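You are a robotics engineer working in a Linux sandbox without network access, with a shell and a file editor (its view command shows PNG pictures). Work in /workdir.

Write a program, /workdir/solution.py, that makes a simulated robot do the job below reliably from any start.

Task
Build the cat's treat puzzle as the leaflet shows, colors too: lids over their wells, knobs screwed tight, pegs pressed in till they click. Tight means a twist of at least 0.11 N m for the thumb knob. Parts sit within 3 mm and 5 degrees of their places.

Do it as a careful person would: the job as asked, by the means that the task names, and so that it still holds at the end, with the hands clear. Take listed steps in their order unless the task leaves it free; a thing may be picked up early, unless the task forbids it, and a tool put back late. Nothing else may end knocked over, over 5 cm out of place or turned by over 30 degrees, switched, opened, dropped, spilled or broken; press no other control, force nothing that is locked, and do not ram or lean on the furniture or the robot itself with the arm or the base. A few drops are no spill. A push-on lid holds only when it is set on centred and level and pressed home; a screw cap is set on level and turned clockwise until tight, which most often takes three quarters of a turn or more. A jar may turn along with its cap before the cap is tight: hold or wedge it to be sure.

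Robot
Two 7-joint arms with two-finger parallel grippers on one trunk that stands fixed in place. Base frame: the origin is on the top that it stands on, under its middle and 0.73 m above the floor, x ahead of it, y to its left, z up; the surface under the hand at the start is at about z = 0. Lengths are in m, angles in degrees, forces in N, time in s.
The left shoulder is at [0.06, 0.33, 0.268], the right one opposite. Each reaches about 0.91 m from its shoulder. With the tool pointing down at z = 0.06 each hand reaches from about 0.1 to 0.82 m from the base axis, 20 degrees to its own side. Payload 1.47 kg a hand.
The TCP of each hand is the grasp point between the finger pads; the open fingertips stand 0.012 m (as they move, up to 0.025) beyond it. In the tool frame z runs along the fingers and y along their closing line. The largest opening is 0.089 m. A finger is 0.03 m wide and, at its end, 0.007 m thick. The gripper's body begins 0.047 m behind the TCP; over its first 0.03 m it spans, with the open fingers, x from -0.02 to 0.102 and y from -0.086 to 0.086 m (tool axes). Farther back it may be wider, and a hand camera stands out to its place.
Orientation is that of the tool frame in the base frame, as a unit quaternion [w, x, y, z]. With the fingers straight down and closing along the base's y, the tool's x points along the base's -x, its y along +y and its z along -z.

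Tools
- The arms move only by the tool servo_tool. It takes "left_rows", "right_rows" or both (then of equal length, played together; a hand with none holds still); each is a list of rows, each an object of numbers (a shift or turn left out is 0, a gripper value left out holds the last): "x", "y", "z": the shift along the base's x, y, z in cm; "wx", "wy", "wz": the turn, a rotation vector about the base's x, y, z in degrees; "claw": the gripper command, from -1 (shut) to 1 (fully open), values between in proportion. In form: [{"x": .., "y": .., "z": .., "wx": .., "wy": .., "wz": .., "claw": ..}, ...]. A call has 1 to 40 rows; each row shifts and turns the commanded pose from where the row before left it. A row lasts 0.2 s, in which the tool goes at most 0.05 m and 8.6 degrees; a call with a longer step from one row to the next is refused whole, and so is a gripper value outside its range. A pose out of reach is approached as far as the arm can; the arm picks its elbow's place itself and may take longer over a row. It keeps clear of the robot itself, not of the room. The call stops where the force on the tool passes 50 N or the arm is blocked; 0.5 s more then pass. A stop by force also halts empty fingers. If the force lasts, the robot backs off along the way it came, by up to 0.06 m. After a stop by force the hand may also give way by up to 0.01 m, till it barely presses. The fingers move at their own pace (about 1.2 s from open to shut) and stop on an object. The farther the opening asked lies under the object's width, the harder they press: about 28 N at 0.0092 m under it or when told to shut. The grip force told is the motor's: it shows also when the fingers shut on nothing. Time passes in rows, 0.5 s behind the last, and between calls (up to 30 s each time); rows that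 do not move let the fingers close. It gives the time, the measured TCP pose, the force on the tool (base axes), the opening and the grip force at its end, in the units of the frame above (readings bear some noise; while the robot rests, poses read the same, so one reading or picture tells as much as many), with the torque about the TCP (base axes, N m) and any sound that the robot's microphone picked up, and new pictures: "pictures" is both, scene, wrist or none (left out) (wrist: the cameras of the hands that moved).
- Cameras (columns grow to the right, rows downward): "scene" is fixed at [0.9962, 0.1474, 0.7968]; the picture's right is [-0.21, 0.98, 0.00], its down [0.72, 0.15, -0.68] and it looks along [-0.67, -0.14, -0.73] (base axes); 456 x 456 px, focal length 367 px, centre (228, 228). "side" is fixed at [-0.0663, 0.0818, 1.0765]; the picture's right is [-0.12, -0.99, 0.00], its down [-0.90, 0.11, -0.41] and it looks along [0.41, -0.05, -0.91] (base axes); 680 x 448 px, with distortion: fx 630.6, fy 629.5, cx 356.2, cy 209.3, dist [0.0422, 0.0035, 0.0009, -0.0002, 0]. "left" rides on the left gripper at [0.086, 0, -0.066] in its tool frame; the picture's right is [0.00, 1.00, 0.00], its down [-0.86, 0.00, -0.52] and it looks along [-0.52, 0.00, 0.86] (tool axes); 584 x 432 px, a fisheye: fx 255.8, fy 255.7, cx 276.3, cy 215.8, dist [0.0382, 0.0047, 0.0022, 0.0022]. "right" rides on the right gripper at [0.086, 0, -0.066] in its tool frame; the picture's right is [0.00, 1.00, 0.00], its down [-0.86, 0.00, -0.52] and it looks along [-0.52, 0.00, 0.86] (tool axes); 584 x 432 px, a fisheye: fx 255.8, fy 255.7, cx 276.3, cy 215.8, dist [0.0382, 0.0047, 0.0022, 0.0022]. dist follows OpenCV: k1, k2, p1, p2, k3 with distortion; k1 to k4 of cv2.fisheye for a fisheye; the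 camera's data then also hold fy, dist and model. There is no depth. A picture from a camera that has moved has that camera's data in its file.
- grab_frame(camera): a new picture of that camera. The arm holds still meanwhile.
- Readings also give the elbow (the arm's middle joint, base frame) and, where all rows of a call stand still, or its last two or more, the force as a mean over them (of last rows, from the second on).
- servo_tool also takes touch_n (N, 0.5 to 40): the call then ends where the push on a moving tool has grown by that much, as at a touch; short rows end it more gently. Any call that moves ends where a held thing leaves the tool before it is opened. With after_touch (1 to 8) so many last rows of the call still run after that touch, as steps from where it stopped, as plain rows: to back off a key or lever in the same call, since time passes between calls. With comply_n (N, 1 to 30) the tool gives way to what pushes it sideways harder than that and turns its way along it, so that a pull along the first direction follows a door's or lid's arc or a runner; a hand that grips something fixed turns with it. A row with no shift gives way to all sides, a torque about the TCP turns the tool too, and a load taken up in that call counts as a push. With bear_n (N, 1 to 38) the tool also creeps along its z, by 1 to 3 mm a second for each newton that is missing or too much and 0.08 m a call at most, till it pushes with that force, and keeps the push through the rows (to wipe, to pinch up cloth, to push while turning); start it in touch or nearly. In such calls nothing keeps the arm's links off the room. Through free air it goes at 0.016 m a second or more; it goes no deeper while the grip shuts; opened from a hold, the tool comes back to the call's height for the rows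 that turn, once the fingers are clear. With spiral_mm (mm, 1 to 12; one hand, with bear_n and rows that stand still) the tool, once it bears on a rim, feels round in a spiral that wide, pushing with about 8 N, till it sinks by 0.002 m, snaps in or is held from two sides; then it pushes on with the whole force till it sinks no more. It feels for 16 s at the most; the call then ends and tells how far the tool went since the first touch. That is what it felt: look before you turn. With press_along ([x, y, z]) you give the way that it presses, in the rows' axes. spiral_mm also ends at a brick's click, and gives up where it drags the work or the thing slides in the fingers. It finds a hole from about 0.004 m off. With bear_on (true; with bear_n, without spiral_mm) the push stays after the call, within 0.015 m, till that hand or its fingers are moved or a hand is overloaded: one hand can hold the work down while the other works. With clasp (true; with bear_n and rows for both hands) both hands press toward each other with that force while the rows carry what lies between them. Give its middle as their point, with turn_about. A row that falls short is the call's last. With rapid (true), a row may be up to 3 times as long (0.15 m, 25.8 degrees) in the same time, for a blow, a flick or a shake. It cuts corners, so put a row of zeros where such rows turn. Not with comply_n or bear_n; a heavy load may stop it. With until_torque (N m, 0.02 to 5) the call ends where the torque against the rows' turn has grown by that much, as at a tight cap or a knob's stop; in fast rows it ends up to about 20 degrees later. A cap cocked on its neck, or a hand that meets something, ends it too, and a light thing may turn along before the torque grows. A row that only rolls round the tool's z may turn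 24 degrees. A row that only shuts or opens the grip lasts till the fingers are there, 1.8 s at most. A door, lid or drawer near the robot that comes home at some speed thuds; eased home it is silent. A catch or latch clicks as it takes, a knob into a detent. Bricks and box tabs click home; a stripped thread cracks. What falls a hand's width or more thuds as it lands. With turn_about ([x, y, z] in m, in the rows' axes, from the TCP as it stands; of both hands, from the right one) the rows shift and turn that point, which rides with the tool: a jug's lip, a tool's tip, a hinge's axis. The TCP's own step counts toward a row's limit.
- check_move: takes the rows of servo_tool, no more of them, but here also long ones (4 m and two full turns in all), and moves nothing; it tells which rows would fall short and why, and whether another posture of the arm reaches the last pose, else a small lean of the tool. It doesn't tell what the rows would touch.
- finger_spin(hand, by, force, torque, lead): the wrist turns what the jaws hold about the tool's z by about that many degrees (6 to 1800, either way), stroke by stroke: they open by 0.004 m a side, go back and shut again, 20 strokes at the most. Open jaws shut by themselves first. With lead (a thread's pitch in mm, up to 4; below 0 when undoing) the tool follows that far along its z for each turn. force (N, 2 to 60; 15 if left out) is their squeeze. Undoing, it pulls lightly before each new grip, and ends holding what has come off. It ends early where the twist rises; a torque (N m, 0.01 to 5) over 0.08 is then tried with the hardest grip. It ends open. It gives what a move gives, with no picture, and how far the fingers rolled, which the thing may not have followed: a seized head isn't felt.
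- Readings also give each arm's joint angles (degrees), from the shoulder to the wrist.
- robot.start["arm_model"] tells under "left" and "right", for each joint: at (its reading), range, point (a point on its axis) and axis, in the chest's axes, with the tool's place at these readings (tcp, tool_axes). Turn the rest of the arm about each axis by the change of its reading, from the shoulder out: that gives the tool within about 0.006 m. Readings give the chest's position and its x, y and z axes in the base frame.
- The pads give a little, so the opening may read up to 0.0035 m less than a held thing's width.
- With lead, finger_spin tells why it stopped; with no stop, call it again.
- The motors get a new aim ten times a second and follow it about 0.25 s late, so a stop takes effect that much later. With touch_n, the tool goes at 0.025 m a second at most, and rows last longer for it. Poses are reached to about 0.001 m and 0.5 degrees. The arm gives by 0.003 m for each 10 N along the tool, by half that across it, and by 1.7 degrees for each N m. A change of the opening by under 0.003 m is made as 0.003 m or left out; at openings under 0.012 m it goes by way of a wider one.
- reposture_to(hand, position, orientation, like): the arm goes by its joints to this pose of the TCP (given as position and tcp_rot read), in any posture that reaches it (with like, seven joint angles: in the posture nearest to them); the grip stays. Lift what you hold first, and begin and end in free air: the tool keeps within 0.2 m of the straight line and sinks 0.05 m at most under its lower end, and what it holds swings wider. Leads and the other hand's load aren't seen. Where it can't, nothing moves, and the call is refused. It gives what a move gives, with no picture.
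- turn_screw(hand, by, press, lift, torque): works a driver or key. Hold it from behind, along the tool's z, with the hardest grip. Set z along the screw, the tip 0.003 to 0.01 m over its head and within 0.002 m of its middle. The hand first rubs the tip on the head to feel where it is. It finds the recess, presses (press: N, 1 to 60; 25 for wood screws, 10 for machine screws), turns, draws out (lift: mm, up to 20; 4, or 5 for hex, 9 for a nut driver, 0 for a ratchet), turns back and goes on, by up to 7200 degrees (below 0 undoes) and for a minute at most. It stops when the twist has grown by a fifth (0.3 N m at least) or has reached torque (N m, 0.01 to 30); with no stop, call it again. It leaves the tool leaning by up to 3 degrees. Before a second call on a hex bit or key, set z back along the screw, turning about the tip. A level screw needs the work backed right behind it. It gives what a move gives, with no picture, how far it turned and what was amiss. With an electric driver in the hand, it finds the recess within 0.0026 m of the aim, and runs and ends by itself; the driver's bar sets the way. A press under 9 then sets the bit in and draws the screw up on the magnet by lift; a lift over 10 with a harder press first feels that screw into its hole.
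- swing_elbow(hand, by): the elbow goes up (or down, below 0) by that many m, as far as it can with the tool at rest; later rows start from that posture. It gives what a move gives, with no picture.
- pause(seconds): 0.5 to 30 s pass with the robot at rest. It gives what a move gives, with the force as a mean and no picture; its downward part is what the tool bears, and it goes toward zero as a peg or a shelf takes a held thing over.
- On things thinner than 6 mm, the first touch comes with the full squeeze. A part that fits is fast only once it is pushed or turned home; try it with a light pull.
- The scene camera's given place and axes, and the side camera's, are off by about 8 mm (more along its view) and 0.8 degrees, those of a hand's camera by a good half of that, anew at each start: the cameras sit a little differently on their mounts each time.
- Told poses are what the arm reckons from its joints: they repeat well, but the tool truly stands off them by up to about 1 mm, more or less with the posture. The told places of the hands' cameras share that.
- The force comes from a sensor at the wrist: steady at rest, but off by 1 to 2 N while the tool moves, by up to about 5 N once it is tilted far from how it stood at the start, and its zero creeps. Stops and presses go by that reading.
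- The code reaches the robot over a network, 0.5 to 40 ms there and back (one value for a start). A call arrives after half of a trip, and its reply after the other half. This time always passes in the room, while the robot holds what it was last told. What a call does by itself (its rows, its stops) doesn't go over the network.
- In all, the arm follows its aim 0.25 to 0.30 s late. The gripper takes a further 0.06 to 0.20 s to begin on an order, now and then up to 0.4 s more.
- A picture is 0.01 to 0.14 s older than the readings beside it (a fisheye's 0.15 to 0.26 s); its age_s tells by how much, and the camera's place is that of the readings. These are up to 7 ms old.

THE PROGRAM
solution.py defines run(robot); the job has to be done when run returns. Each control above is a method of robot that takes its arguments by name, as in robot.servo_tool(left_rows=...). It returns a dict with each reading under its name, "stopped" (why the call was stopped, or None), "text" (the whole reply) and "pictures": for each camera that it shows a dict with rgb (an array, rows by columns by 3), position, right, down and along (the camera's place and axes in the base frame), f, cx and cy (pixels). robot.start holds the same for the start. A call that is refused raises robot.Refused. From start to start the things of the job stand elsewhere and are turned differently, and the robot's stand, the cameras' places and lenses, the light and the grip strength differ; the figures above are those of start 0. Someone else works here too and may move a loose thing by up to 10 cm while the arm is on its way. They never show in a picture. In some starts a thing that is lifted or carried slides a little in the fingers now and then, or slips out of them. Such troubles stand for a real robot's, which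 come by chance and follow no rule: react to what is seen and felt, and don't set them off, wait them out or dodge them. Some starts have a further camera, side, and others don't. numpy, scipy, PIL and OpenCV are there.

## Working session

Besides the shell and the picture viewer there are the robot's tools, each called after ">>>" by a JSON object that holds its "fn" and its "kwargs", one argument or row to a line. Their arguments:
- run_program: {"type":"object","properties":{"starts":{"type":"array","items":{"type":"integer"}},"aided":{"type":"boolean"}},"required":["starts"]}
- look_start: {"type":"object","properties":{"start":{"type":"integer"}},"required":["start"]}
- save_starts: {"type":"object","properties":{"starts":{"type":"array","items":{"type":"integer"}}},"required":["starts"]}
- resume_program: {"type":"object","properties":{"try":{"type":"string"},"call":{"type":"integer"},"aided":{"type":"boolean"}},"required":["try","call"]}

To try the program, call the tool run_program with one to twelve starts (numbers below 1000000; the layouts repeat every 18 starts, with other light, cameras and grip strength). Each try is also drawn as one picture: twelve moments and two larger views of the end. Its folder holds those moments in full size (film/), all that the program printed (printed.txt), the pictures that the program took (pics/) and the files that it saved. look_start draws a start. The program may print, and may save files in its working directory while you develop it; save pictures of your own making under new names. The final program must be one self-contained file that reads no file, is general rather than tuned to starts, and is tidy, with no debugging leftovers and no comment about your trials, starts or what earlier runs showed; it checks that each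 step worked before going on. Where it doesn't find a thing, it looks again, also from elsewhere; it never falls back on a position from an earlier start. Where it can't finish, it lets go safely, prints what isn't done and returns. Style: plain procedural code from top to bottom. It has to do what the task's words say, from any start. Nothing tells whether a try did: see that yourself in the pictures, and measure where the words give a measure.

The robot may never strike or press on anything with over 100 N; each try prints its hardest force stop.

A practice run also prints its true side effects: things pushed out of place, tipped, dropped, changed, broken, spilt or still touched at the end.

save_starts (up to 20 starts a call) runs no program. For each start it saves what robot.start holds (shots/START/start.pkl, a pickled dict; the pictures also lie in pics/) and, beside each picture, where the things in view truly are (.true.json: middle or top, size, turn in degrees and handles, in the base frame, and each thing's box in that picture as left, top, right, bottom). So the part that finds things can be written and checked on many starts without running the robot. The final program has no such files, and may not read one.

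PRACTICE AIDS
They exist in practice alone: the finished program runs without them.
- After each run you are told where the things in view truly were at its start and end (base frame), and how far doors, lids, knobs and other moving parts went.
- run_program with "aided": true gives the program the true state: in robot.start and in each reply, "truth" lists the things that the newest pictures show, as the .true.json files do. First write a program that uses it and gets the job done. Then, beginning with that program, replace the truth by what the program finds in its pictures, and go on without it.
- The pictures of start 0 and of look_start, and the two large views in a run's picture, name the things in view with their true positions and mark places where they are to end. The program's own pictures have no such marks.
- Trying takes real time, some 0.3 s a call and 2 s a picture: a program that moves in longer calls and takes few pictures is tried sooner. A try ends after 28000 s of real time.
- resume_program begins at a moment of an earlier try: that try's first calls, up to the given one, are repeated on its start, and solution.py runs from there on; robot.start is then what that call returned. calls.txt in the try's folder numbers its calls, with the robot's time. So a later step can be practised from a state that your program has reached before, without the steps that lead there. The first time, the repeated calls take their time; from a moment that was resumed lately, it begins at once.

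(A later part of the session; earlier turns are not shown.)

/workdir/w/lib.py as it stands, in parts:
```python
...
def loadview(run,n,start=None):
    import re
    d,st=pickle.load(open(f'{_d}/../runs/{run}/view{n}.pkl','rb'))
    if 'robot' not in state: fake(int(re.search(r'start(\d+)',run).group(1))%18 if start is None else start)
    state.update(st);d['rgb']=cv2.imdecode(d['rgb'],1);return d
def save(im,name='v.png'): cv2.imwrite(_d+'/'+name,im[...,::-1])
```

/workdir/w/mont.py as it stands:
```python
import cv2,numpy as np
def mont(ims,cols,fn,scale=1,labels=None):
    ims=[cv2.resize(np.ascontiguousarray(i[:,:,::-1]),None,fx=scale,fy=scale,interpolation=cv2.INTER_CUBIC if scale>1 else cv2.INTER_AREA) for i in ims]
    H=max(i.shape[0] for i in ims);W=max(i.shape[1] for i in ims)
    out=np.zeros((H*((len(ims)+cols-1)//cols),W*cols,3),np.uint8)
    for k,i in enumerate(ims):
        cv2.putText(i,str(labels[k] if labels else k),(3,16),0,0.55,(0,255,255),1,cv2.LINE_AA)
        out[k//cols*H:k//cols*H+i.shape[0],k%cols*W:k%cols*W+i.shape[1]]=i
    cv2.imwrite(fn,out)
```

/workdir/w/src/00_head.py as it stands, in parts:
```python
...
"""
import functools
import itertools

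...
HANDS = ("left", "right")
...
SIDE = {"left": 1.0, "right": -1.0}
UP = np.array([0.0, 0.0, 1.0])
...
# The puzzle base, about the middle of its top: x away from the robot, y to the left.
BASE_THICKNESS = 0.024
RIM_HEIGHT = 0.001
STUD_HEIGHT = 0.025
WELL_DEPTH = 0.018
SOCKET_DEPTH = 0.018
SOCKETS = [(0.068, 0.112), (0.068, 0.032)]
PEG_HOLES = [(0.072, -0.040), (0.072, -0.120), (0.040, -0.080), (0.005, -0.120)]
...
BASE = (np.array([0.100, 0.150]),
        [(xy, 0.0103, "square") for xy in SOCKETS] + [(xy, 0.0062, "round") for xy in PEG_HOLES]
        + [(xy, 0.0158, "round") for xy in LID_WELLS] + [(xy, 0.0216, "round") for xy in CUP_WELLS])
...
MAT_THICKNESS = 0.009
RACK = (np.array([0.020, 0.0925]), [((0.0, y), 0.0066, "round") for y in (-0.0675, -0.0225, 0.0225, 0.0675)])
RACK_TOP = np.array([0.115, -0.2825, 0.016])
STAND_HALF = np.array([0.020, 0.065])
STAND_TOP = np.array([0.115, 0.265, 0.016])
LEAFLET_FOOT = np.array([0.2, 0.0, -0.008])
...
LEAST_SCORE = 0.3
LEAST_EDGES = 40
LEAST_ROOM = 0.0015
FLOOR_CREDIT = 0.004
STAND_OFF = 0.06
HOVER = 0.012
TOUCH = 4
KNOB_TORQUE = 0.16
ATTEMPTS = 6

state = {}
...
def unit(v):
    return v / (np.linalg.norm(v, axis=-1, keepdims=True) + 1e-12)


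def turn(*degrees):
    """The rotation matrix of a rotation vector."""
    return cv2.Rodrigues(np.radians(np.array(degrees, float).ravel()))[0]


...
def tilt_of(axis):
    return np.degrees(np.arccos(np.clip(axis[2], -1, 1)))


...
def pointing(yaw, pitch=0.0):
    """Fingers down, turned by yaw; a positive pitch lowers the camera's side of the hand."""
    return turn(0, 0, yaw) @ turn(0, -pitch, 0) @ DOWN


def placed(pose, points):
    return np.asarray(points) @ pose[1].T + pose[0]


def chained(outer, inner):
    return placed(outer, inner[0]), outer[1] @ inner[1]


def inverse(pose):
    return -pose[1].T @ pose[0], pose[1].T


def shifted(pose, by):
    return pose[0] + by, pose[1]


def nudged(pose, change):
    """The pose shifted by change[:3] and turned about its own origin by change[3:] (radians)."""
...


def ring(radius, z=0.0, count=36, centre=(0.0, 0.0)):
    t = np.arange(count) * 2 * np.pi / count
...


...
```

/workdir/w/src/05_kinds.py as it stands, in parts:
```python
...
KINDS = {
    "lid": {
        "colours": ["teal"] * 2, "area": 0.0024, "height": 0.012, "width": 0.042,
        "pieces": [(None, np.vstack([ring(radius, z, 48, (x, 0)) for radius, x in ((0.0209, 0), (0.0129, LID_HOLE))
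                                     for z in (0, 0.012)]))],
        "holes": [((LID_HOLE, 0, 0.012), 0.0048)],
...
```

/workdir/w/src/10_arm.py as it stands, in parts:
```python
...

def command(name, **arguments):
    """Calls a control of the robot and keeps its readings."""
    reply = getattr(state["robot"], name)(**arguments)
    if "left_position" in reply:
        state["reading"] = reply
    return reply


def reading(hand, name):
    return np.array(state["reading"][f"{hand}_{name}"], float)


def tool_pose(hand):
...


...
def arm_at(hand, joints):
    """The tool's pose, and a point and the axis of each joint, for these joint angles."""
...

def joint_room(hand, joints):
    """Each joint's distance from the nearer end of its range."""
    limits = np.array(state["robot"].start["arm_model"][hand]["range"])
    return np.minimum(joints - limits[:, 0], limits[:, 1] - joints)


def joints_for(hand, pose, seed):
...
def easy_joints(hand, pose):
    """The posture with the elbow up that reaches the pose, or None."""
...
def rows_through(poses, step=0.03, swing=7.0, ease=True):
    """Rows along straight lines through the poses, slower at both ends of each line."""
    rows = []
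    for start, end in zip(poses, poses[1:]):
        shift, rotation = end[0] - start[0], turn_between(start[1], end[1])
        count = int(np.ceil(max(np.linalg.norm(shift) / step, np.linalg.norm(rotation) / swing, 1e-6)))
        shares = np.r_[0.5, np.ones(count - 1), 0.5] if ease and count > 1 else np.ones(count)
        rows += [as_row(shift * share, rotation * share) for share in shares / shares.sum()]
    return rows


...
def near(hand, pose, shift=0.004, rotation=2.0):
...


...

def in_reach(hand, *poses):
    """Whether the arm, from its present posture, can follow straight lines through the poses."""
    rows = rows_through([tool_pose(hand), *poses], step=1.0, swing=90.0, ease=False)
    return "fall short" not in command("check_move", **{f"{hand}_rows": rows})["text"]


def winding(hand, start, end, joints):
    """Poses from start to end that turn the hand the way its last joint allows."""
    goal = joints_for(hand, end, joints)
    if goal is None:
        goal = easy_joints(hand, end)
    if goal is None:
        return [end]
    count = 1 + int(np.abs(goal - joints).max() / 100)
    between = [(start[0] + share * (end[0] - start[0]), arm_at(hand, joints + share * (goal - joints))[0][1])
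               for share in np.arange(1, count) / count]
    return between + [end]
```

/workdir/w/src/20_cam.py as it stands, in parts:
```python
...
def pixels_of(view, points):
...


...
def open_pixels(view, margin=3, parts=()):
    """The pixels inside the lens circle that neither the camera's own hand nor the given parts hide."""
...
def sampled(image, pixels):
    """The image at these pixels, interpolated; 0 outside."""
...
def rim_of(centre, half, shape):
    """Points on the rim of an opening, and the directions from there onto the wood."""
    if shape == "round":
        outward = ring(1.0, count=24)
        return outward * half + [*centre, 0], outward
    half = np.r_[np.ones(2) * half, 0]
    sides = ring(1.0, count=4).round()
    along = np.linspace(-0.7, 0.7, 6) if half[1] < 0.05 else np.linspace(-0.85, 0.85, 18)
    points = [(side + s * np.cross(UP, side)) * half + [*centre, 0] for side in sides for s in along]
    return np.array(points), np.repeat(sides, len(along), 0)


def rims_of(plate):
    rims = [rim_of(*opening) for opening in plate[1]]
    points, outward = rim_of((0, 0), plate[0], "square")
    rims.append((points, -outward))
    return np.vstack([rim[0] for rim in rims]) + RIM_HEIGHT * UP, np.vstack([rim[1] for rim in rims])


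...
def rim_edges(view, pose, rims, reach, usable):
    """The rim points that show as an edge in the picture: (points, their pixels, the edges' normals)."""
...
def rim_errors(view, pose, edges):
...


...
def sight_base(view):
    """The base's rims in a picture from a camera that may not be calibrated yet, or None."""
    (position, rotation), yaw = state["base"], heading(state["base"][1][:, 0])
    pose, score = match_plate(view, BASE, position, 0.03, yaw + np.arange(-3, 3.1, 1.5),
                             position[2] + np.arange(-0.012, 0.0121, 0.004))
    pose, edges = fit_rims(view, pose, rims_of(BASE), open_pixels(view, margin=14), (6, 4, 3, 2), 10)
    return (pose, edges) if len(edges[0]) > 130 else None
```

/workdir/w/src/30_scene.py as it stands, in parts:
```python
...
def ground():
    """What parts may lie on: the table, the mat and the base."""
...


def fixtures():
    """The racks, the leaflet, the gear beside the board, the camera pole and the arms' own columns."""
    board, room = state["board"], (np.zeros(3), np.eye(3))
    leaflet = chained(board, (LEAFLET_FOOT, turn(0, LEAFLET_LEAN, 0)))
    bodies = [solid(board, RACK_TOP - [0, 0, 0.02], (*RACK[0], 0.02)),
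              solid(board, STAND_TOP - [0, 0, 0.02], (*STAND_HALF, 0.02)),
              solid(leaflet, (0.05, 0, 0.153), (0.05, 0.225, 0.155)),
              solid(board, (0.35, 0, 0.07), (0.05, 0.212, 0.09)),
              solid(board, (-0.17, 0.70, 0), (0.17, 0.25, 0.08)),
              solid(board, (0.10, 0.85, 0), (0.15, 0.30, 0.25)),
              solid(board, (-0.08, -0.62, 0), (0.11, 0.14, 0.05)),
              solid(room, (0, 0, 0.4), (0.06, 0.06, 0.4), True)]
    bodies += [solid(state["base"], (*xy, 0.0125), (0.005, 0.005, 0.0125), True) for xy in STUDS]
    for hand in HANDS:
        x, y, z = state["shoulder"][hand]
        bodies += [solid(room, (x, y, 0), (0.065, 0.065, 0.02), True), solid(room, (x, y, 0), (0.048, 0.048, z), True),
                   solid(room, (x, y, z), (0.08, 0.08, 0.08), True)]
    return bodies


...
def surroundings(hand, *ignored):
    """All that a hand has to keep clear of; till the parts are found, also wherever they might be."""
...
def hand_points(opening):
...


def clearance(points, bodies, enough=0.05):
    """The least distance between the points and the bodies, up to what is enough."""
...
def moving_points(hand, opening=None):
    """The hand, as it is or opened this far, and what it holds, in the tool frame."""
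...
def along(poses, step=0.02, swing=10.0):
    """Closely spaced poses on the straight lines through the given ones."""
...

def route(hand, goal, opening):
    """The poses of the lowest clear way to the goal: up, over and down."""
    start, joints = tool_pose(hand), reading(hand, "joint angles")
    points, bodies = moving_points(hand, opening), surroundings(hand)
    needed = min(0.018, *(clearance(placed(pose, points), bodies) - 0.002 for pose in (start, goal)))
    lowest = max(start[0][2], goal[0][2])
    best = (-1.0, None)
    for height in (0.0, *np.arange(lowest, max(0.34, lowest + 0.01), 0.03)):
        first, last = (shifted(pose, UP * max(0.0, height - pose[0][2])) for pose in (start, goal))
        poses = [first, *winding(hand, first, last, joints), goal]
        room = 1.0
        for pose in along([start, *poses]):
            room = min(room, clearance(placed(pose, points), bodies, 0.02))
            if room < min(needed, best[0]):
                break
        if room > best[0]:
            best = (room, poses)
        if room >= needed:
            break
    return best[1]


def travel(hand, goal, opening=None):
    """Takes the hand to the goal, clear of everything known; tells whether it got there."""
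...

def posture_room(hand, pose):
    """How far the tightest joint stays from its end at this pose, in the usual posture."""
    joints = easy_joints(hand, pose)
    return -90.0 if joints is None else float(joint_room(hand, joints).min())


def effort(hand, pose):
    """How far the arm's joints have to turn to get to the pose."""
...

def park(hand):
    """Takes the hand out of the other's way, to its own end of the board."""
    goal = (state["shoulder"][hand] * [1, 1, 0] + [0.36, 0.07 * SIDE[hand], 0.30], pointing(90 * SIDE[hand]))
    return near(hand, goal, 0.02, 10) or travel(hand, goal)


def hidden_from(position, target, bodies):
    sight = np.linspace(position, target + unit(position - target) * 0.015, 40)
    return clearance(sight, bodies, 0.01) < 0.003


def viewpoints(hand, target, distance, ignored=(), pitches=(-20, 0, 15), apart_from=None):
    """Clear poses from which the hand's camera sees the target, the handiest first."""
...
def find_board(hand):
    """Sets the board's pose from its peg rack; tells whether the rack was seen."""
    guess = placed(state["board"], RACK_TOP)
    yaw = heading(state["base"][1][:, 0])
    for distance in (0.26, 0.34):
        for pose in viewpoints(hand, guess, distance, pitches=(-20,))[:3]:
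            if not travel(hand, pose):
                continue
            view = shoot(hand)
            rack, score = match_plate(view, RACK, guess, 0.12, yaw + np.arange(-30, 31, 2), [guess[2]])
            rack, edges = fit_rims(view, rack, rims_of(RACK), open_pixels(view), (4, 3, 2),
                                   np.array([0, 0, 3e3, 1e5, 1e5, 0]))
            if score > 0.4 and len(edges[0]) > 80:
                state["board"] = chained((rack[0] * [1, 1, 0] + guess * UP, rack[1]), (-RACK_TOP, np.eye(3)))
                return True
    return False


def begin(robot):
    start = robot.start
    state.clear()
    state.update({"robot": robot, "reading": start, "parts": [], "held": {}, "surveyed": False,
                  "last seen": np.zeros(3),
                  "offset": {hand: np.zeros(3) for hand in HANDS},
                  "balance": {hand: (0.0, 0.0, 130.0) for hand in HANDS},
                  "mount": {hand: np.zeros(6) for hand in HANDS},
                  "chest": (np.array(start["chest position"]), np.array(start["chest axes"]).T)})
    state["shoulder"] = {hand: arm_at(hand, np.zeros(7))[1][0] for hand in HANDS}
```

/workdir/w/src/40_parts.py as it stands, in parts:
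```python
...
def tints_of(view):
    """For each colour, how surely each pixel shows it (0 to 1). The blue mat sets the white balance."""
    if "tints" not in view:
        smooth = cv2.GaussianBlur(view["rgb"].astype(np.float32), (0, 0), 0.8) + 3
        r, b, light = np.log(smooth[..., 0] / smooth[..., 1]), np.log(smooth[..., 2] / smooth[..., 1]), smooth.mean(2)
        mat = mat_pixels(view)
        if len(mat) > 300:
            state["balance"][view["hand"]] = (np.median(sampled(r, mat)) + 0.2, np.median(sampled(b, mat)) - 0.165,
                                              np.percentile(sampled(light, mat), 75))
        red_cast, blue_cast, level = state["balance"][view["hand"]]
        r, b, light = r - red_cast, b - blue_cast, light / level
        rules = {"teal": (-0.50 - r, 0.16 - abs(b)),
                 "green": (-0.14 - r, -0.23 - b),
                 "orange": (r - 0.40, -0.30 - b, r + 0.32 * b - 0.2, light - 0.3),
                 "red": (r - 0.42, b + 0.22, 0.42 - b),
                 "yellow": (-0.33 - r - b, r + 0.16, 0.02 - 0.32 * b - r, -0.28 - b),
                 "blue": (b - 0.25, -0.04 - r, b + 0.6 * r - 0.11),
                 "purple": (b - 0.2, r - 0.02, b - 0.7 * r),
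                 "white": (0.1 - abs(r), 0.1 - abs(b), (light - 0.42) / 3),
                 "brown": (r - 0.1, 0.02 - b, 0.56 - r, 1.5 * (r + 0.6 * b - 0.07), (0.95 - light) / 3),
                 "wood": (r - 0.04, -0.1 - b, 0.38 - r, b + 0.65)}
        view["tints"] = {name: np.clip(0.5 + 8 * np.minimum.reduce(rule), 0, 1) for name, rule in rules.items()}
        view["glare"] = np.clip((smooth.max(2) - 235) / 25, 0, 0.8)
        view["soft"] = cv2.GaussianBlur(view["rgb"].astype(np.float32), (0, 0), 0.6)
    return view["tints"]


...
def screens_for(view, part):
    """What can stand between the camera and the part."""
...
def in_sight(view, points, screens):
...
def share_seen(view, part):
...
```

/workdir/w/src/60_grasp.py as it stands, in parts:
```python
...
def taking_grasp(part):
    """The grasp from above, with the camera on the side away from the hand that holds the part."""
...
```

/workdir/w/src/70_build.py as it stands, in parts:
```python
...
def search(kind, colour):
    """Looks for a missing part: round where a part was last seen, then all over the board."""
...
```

View /workdir/w/v.png

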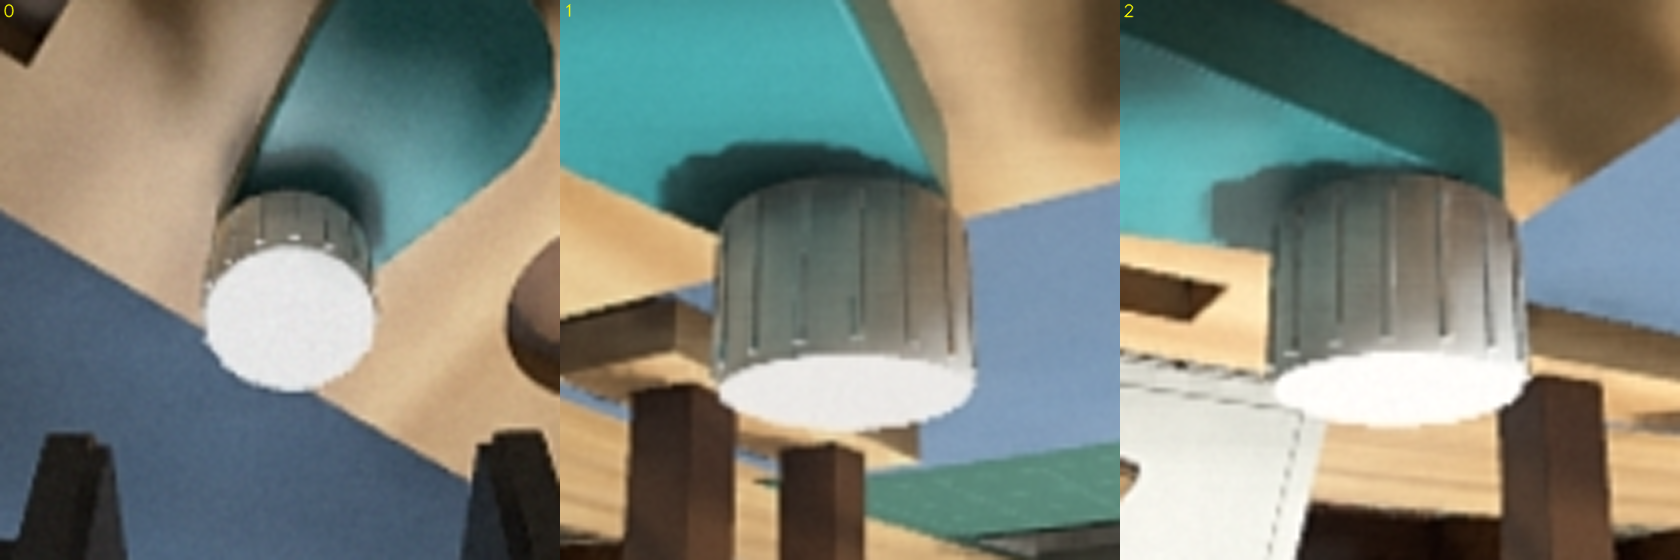

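```bash
cd /workdir/w; cat > t21.py <<'E'
from lib import *
run='009_start0'
for n in (22,26,27,30,31,48,61,93,97,111):
    v=loadview(run,n);tints_of(v)
    sm=cv2.GaussianBlur(v['rgb'].astype(np.float32),(0,0),.8)+3
    rc,bc,lv=state['balance'][v['hand']]
    for p in state['parts']:
        if p['kind']=='lid' and share_seen(v,p)>0.3:
            P=placed(p['pose'],ring(0.012,0.012,8));P=P[in_sight(v,P,screens_for(v,p))]
            if len(P)<3: continue
            c=sampled(sm,pixels_of(v,P));print(n,np.median(c,0),'r',np.round(np.sort(np.log(c[:,0]/c[:,1])-rc)[[0,-1]],2),'b',np.round(np.sort(np.log(c[:,2]/c[:,1])-bc)[[0,-1]],2),'l',np.round(np.sort(c.mean(1)/lv)[[0,-1]],2),round(lv))
print(state['robot'].start['arm_model']['left']['range'])
E
python3 t21.py
```

```text
22 [ 45.4637  99.3953 101.7787] r [-0.92 -0.38] b [-0.03  0.02] l [0.4  1.07] 107
26 [110.1047 184.0664 188.3008] r [-0.57 -0.44] b [0.01 0.03] l [0.91 1.22] 139
26 [108.7173 159.1964 164.5535] r [-0.66 -0.22] b [-0.02  0.03] l [0.26 1.34] 139
27 [110.4055 189.775  194.7671] r [-0.56 -0.47] b [0.02 0.02] l [1.11 1.24] 141
27 [180.7879 231.2299 236.7212] r [-0.3  -0.17] b [0.   0.02] l [1.45 1.64] 141
30 [25.6363 57.2091 56.3956] r [-0.88 -0.78] b [-0.05 -0.01] l [0.37 0.41] 119
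31 [29.5051 65.9405 63.927 ] r [-0.83 -0.77] b [-0.06 -0.01] l [0.35 0.41] 142
31 [ 42.3103  99.6186 100.8854] r [-0.91 -0.75] b [-0.04  0.01] l [0.46 0.79] 142
48 [53.3351 97.1236 96.5698] r [-0.74 -0.53] b [-0.05  0.02] l [0.29 0.92] 164
61 [100.6043 194.1103 197.1931] r [-0.66 -0.64] b [0.02 0.03] l [1.02 1.09] 154
61 [115.1324 196.5301 199.4442] r [-0.62 -0.45] b [0.02 0.03] l [1.05 1.17] 154
93 [143.8495 206.4825 209.2796] r [-0.45 -0.28] b [0.02 0.02] l [1.11 1.25] 160
93 [ 73.6737 168.9591 171.4248] r [-0.86 -0.78] b [0.02 0.02] l [0.85 0.88] 160
97 [147.2643 212.0097 215.3783] r [-0.4  -0.32] b [0.02 0.02] l [1.18 1.28] 156
97 [122.6455 193.49   197.3022] r [-0.53 -0.37] b [0.01 0.02] l [1.05 1.18] 156
111 [ 62.3504 151.8321 154.2297] r [-0.9  -0.83] b [0.   0.01] l [0.9  0.95] 130
111 [ 60.2346 142.8583 145.2613] r [-0.9  -0.79] b [0.01 0.01] l [0.88 0.89] 130
[[-175.0, 175.0], [-116.0, 118.0], [-175.0, 175.0], [-3.0, 181.0], [-175.0, 175.0], [-95.0, 178.0], [-175.0, 175.0]]
```

```bash
cd /workdir/w; cat > t22.py <<'E'
from lib import *
for n in (64,72,79):
  v=loadview('009_start0',n)
  part=state['held']['right'];giver,taker='right','left';grasp=taking_grasp(part)
  print('grip',part['grip'][0],part['grip'][1][:,2])
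  holds = {giver: inverse(part["grip"]), taker: grasp["pose"]}
  first, second = (holds[hand][1][:, 2] for hand in (giver, taker))
  up, over = -unit(first + second), unit(first - second)
  bodies = ground() + fixtures()
  if n!=64: break
  for lean,yaw,z in itertools.product((0,15,25),(0,-40,40),(0.09,0.13)):
        x,y=0.02,0.28
        toward = turn(0, 0, yaw) @ state["board"][1][:, 1] * SIDE[taker]
        rotation = turn(lean*np.cross(toward,UP))@np.array([np.cross(toward, UP), toward, UP]).T @ np.array([np.cross(over, up), over, up])
        pose = (placed(state["board"], (x, SIDE[giver] * y, z)) - rotation @ KINDS[part["kind"]]["middle"], rotation)
        out=[]
        for hand in HANDS:
            t=chained(pose,holds[hand]);j=easy_joints(hand,t)
            out.append(f"{hand[0]} tilt {180-tilt_of(t[1][:,2]):.0f} cl {clearance(placed(t,hand_points(0.03)),bodies):.3f} {None if j is None else j.round(0)}")
        print(lean,yaw,z,*out)
E
python3 t22.py
```

```text
grip [ 0.0116 -0.      0.0188] [-1.     -0.0015  0.0013]
0 0 0.09 l tilt 45 cl 0.045 [ 58.  24.  -2. 114.  85.  24.  71.] r tilt 45 cl 0.047 [ 11.  -6. -22. 153.  53.  57.  40.]
0 0 0.13 l tilt 45 cl 0.050 [ 63.  19.  -7. 115.  78.  26.  79.] r tilt 45 cl 0.050 [  9. -13. -21. 152.  47.  60.  48.]
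0 -40 0.09 l tilt 45 cl 0.047 [ 53.  38. -10.  90.  59.  65.  62.] r tilt 45 cl 0.049 [ 55. -44. -53. 178.  59.  -2.  71.]
0 -40 0.13 l tilt 45 cl 0.050 [ 54.  35. -12.  89.  58.  68.  65.] r tilt 45 cl 0.049 [ 30. -46. -30. 179.  48.  15.  89.]
0 40 0.09 l tilt 45 cl 0.047 [  93.   29.  -36.  128.  -14.  -16. -147.] r tilt 45 cl 0.035 [ 13.  13. -19. 128.  34.  78.  24.]
0 40 0.13 l tilt 45 cl 0.050 [  95.   23.  -39.  127.  -24.  -10. -141.] r tilt 45 cl 0.050 [ 13.   8. -19. 127.  32.  83.  28.]
15 0 0.09 l tilt 30 cl 0.050 [ 64.  25.  -7. 110.  46.  26. 110.] r tilt 60 cl 0.017 [  3.   7. -23. 148.  61.  73.  25.]
15 0 0.13 l tilt 30 cl 0.050 [ 67.  21. -11. 109.  41.  30. 115.] r tilt 60 cl 0.048 [  3.  -1. -23. 149.  57.  75.  32.]
15 -40 0.09 l tilt 30 cl 0.050 [ 60.  36. -13.  89.  45.  59.  75.] r tilt 60 cl 0.017 [ 47. -34. -61. 173. 100.  24.  19.]
15 -40 0.13 l tilt 30 cl 0.050 [ 61.  33. -15.  87.  43.  63.  78.] r tilt 60 cl 0.048 [ 35. -46. -46. 177.  83.  18.  43.]
15 40 0.09 l tilt 30 cl 0.050 [  77.   24.  -16.  117.   -0.   10. -166.] r tilt 60 cl 0.001 [  8.  26. -19. 119.  39.  93.  18.]
15 40 0.13 l tilt 30 cl 0.050 [  77.   19.  -17.  116.   -3.   16. -165.] r tilt 60 cl 0.041 [  8.  21. -20. 119.  38.  97.  21.]
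25 0 0.09 l tilt 20 cl 0.050 [ 68.  28. -12. 103.  28.  36. 127.] r tilt 70 cl -0.003 [ -1.  16. -23. 144.  65.  84.  17.]
25 0 0.13 l tilt 20 cl 0.050 [ 69.  25. -14. 101.  26.  41. 130.] r tilt 70 cl 0.037 [ -1.   8. -24. 145.  62.  85.  23.]
25 -40 0.09 l tilt 20 cl 0.050 [ 64.  36. -14.  86.  33.  58.  85.] r tilt 70 cl -0.003 [ 38. -12. -61. 173. 101.  57.  11.]
25 -40 0.13 l tilt 20 cl 0.050 [ 65.  34. -15.  84.  32.  63.  87.] r tilt 70 cl 0.037 [ 29. -33. -52. 176.  92.  40.  23.]
25 40 0.09 l tilt 20 cl 0.050 [  76.   27.  -16.  107.    6.   28. -172.] r tilt 70 cl -0.014 [  6.  34. -19. 113.  42. 103.  14.]
25 40 0.13 l tilt 20 cl 0.050 [  76.   23.  -16.  105.    4.   33. -171.] r tilt 70 cl 0.022 [  6.  29. -20. 114.  41. 106.  17.]
grip [ 0.0125 -0.      0.0178] [-1.     -0.0001 -0.0009]
```

```bash
cd /workdir/w; cp -r src src_v1; python3 - <<'E'
import re
def sub(f,a,b,c=1):
    s=open('src/'+f).read();assert a in s,(f,a);open('src/'+f,'w').write(s.replace(a,b) if c==0 else s.replace(a,b,c))
def redef(f,name,new):
    s=open('src/'+f).read();m=re.search(r'^def '+name+r'\(.*?(?=^\n\n(?:def |#|@)|\Z)',s,re.S|re.M);assert m,(f,name)
    end=m.end();body=s[m.start():end]
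    tail='\n\n' if end==len(s) else ''
    if not new: s=s[:m.start()]+s[end+2:]
    else: s=s[:m.start()]+new.strip('\n')+'\n'+tail+s[end:]
    open('src/'+f,'w').write(s)
open('ed.py','w').write('''import re
def sub(f,a,b,c=1):
    s=open('src/'+f).read();assert a in s,(f,a);open('src/'+f,'w').write(s.replace(a,b) if c==0 else s.replace(a,b,c))
def redef(f,name,new):
    s=open('src/'+f).read();m=re.search(r'^def '+name+r'\\(.*?\\n(?=\\n\\n|\\Z)',s,re.S|re.M);assert m,(f,name)
    s=s[:m.start()]+(new.strip('\\n')+'\\n'+s[m.end():] if new else s[m.end()+2:])
    open('src/'+f,'w').write(s)
''')
E
python3 - <<'E'
import os;os.chdir('/workdir/w')
from ed import *
sub('00_head.py','''BASE_THICKNESS = 0.024
RIM_HEIGHT = 0.001
STUD_HEIGHT = 0.025
WELL_DEPTH = 0.018
SOCKET_DEPTH = 0.018
''','''BASE_THICKNESS = 0.025
STUD_HEIGHT = 0.024
THREAD_START = 0.019
KNOB_SEAT = 0.013
WELL_DEPTH = 0.014
CLICK_TRAVEL = 0.005
''')
sub('00_head.py','RACK_TOP = np.array([0.115, -0.2825, 0.016])','RACK_TOP = np.array([0.115, -0.2825, 0.017])')
sub('00_head.py','STAND_TOP = np.array([0.115, 0.265, 0.016])','STAND_TOP = np.array([0.115, 0.265, 0.017])')
sub('00_head.py','''KNOB_TORQUE = 0.16
ATTEMPTS = 6
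''','''SEATING_FORCE = 10
CLICK_FORCE = 38
KNOB_TORQUE = 0.16
KNOB_LEAD = 0.00125
ATTEMPTS = 8
LEVEL_SLACK = (0.02, 0.02, 0.0004, 0.3, 0.3, 30)
''')
sub('00_head.py','LEAST_EDGES = 40','LEAST_EDGES = 25')
sub('20_cam.py',' + RIM_HEIGHT * UP','')
sub('20_cam.py','along = np.linspace(-0.7, 0.7, 6) if half[1] < 0.05 else np.linspace(-0.85, 0.85, 18)','along = np.linspace(-0.7, 0.7, 6) if half[1] < 0.05 else np.linspace(-0.9, 0.9, 30)')
sub('30_scene.py','[0.033]','[MAT_THICKNESS + BASE_THICKNESS]')
sub('30_scene.py','''(*xy, 0.0125), (0.005, 0.005, 0.0125), True)''','''(*xy, 0), (0.005, 0.005, STUD_HEIGHT), True)''')
redef('10_arm.py','command','''
def command(name, **arguments):
    """Calls a control of the robot, and keeps its readings and what it heard."""
    reply = getattr(state["robot"], name)(**arguments)
    if "left_position" in reply:
        state["reading"] = reply
    state["heard"] += "".join(line for line in reply["text"].splitlines() if line.startswith("heard"))
    return reply
''')
redef('10_arm.py','in_reach','')
redef('10_arm.py','joint_room','''
def joint_room(hand, joints):
    """How far the tightest joint is from an end of its range, or the wrist from being stretched straight."""
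    limits = np.array(state["robot"].start["arm_model"][hand]["range"])
    return float(min((joints - limits[:, 0]).min(), (limits[:, 1] - joints).min(), joints[5] - 8))
''')
redef('10_arm.py','winding','''
def winding(hand, start, end, joints):
    """Poses from start to end that turn the hand the way its last joint allows."""
    goal = easy_joints(hand, end)
    if goal is None:
        return [end]
    count = 1 + int(np.abs(goal - joints).max() / 100)
    between = [(start[0] + share * (end[0] - start[0]), arm_at(hand, joints + share * (goal - joints))[0][1])
               for share in np.arange(1, count) / count]
    return between + [end]
''')
sub('30_scene.py','float(joint_room(hand, joints).min())','joint_room(hand, joints)')
sub('30_scene.py','"last seen": np.zeros(3),','"last seen": np.zeros(3), "heard": "",')
redef('30_scene.py','route','''
def route(hand, goal, opening):
    """The poses of the lowest clear way to the goal: up, over and down."""
    start, joints = tool_pose(hand), reading(hand, "joint angles")
    points, bodies = moving_points(hand, opening), surroundings(hand)
    lowest = min(start[0][2], goal[0][2])
    best = (-1.0, None)
    for height in np.arange(lowest, max(0.36, lowest + 0.01), 0.015):
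        first, last = (shifted(pose, UP * max(0.0, height - pose[0][2])) for pose in (start, goal))
        over = [first, *winding(hand, first, last, joints)]
        room = ROUTE_ROOM
        for pose in itertools.chain([first, last], along(over)):
            room = min(room, clearance(placed(pose, points), bodies, ROUTE_ROOM))
            if room <= best[0]:
                break
        if room > best[0]:
            best = (room, over + [goal])
        if room >= ROUTE_ROOM:
            break
    return best[1]
''')
sub('00_head.py','LEAST_ROOM = 0.0015\n','LEAST_ROOM = 0.0015\nROUTE_ROOM = 0.018\n')
sub('10_arm.py','''        count = int(np.ceil(max(np.linalg.norm(shift) / step, np.linalg.norm(rotation) / swing, 1e-6)))
''','''        count = int(np.ceil(max(np.linalg.norm(shift) / step, np.linalg.norm(rotation) / swing, 1e-6)))
''')
redef('30_scene.py','park','''
def park(hand):
    """Takes the hand out of the other's way, to its own end of the board, with the arm in its usual posture."""
    goal = (state["shoulder"][hand] * [1, 1, 0] + [0.36, 0.07 * SIDE[hand], 0.30], pointing(90 * SIDE[hand]))
    if not near(hand, goal, 0.02, 10):
        travel(hand, goal)
    if effort(hand, goal) > 70 and tool_pose(hand)[0][2] > 0.2:
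        x, y, z, w = Rotation.from_matrix(goal[1]).as_quat()
        with contextlib.suppress(state["robot"].Refused):
            command("reposture_to", hand=hand, position=goal[0].tolist(), orientation=[w, x, y, z],
                    like=easy_joints(hand, goal).tolist())
''')
sub('00_head.py','import functools\n','import contextlib\nimport functools\n')
sub('40_parts.py','''"teal": (-0.50 - r, 0.16 - abs(b)),''','''"teal": (np.interp(light, (0.8, 1.4), (-0.45, -0.13)) - r, 0.04 - 0.2 * r - abs(b), 0.16 - abs(b)),''')
redef('20_cam.py','fit_rims','''
def fit_rims(views, pose, rims, usable, reaches, stiffness):
    """Moves the pose till the rims lie on the pictures' edges; gives it and, for each picture, the edges that agree."""
    def errors(change):
        misses = [rim_errors(view, nudged(pose, change), found) for view, found in zip(views, edges)]
        return np.concatenate(misses + [change * stiffness])

    change = np.zeros(6)
    for reach in reaches:
        edges = [rim_edges(view, nudged(pose, change), rims, reach, mask) for view, mask in zip(views, usable)]
        change = least_squares(errors, change, loss="cauchy", f_scale=max(0.3, reach / 6), x_scale=1e-3, max_nfev=25).x
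    pose = nudged(pose, change)
    return pose, [tuple(column[np.abs(rim_errors(view, pose, found)) < 0.7] for column in found)
                  for view, found in zip(views, edges)]
''')
sub('20_cam.py','''pose, edges = fit_rims(view, pose, rims_of(BASE), open_pixels(view, margin=14), (6, 4, 3, 2), 10)
    return (pose, edges) if len(edges[0]) > 130 else None''','''pose, (edges,) = fit_rims([view], pose, rims_of(BASE), [open_pixels(view, margin=14)], (6, 4, 3, 2), 10)
    return (pose, edges) if len(edges[0]) > 150 else None''')
sub('30_scene.py','''rack, edges = fit_rims(view, rack, rims_of(RACK), open_pixels(view), (4, 3, 2),
                                   np.array([0, 0, 3e3, 1e5, 1e5, 0]))
            if score > 0.4 and len(edges[0]) > 80:''','''rack, (edges,) = fit_rims([view], rack, rims_of(RACK), [open_pixels(view)], (4, 3, 2),
                                      np.array([0, 0, 3e3, 1e5, 1e5, 0]))
            if score > 0.4 and len(edges[0]) > 100:''')
E
grep -n "def rim_of" -A12 src/20_cam.py; diff <(cat src_v1/10_arm.py) <(cat src/10_arm.py) | head -60
```

```text
99:def rim_of(centre, half, shape):
100-    """Points on the rim of an opening, and the directions from there onto the wood."""
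101-    if shape == "round":
102-        outward = ring(1.0, count=24)
103-        return outward * half + [*centre, 0], outward
104-    half = np.r_[np.ones(2) * half, 0]
105-    sides = ring(1.0, count=4).round()
106-    along = np.linspace(-0.7, 0.7, 6) if half[1] < 0.05 else np.linspace(-0.9, 0.9, 30)
107-    points = [(side + s * np.cross(UP, side)) * half + [*centre, 0] for side in sides for s in along]
108-    return np.array(points), np.repeat(sides, len(along), 0)
109-
110-
111-def rims_of(plate):
4c4
<     """Calls a control of the robot and keeps its readings."""
---
>     """Calls a control of the robot, and keeps its readings and what it heard."""
7a8
>     state["heard"] += "".join(line for line in reply["text"].splitlines() if line.startswith("heard"))
42c43
<     """Each joint's distance from the nearer end of its range."""
---
>     """How far the tightest joint is from an end of its range, or the wrist from being stretched straight."""
44c45
<     return np.minimum(joints - limits[:, 0], limits[:, 1] - joints)
---
>     return float(min((joints - limits[:, 0]).min(), (limits[:, 1] - joints).min(), joints[5] - 8))
126,131d126
< def in_reach(hand, *poses):
<     """Whether the arm, from its present posture, can follow straight lines through the poses."""
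<     rows = rows_through([tool_pose(hand), *poses], step=1.0, swing=90.0, ease=False)
<     return "fall short" not in command("check_move", **{f"{hand}_rows": rows})["text"]
< 
< 
134,136c129
<     goal = joints_for(hand, end, joints)
<     if goal is None:
<         goal = easy_joints(hand, end)
---
>     goal = easy_joints(hand, end)
```

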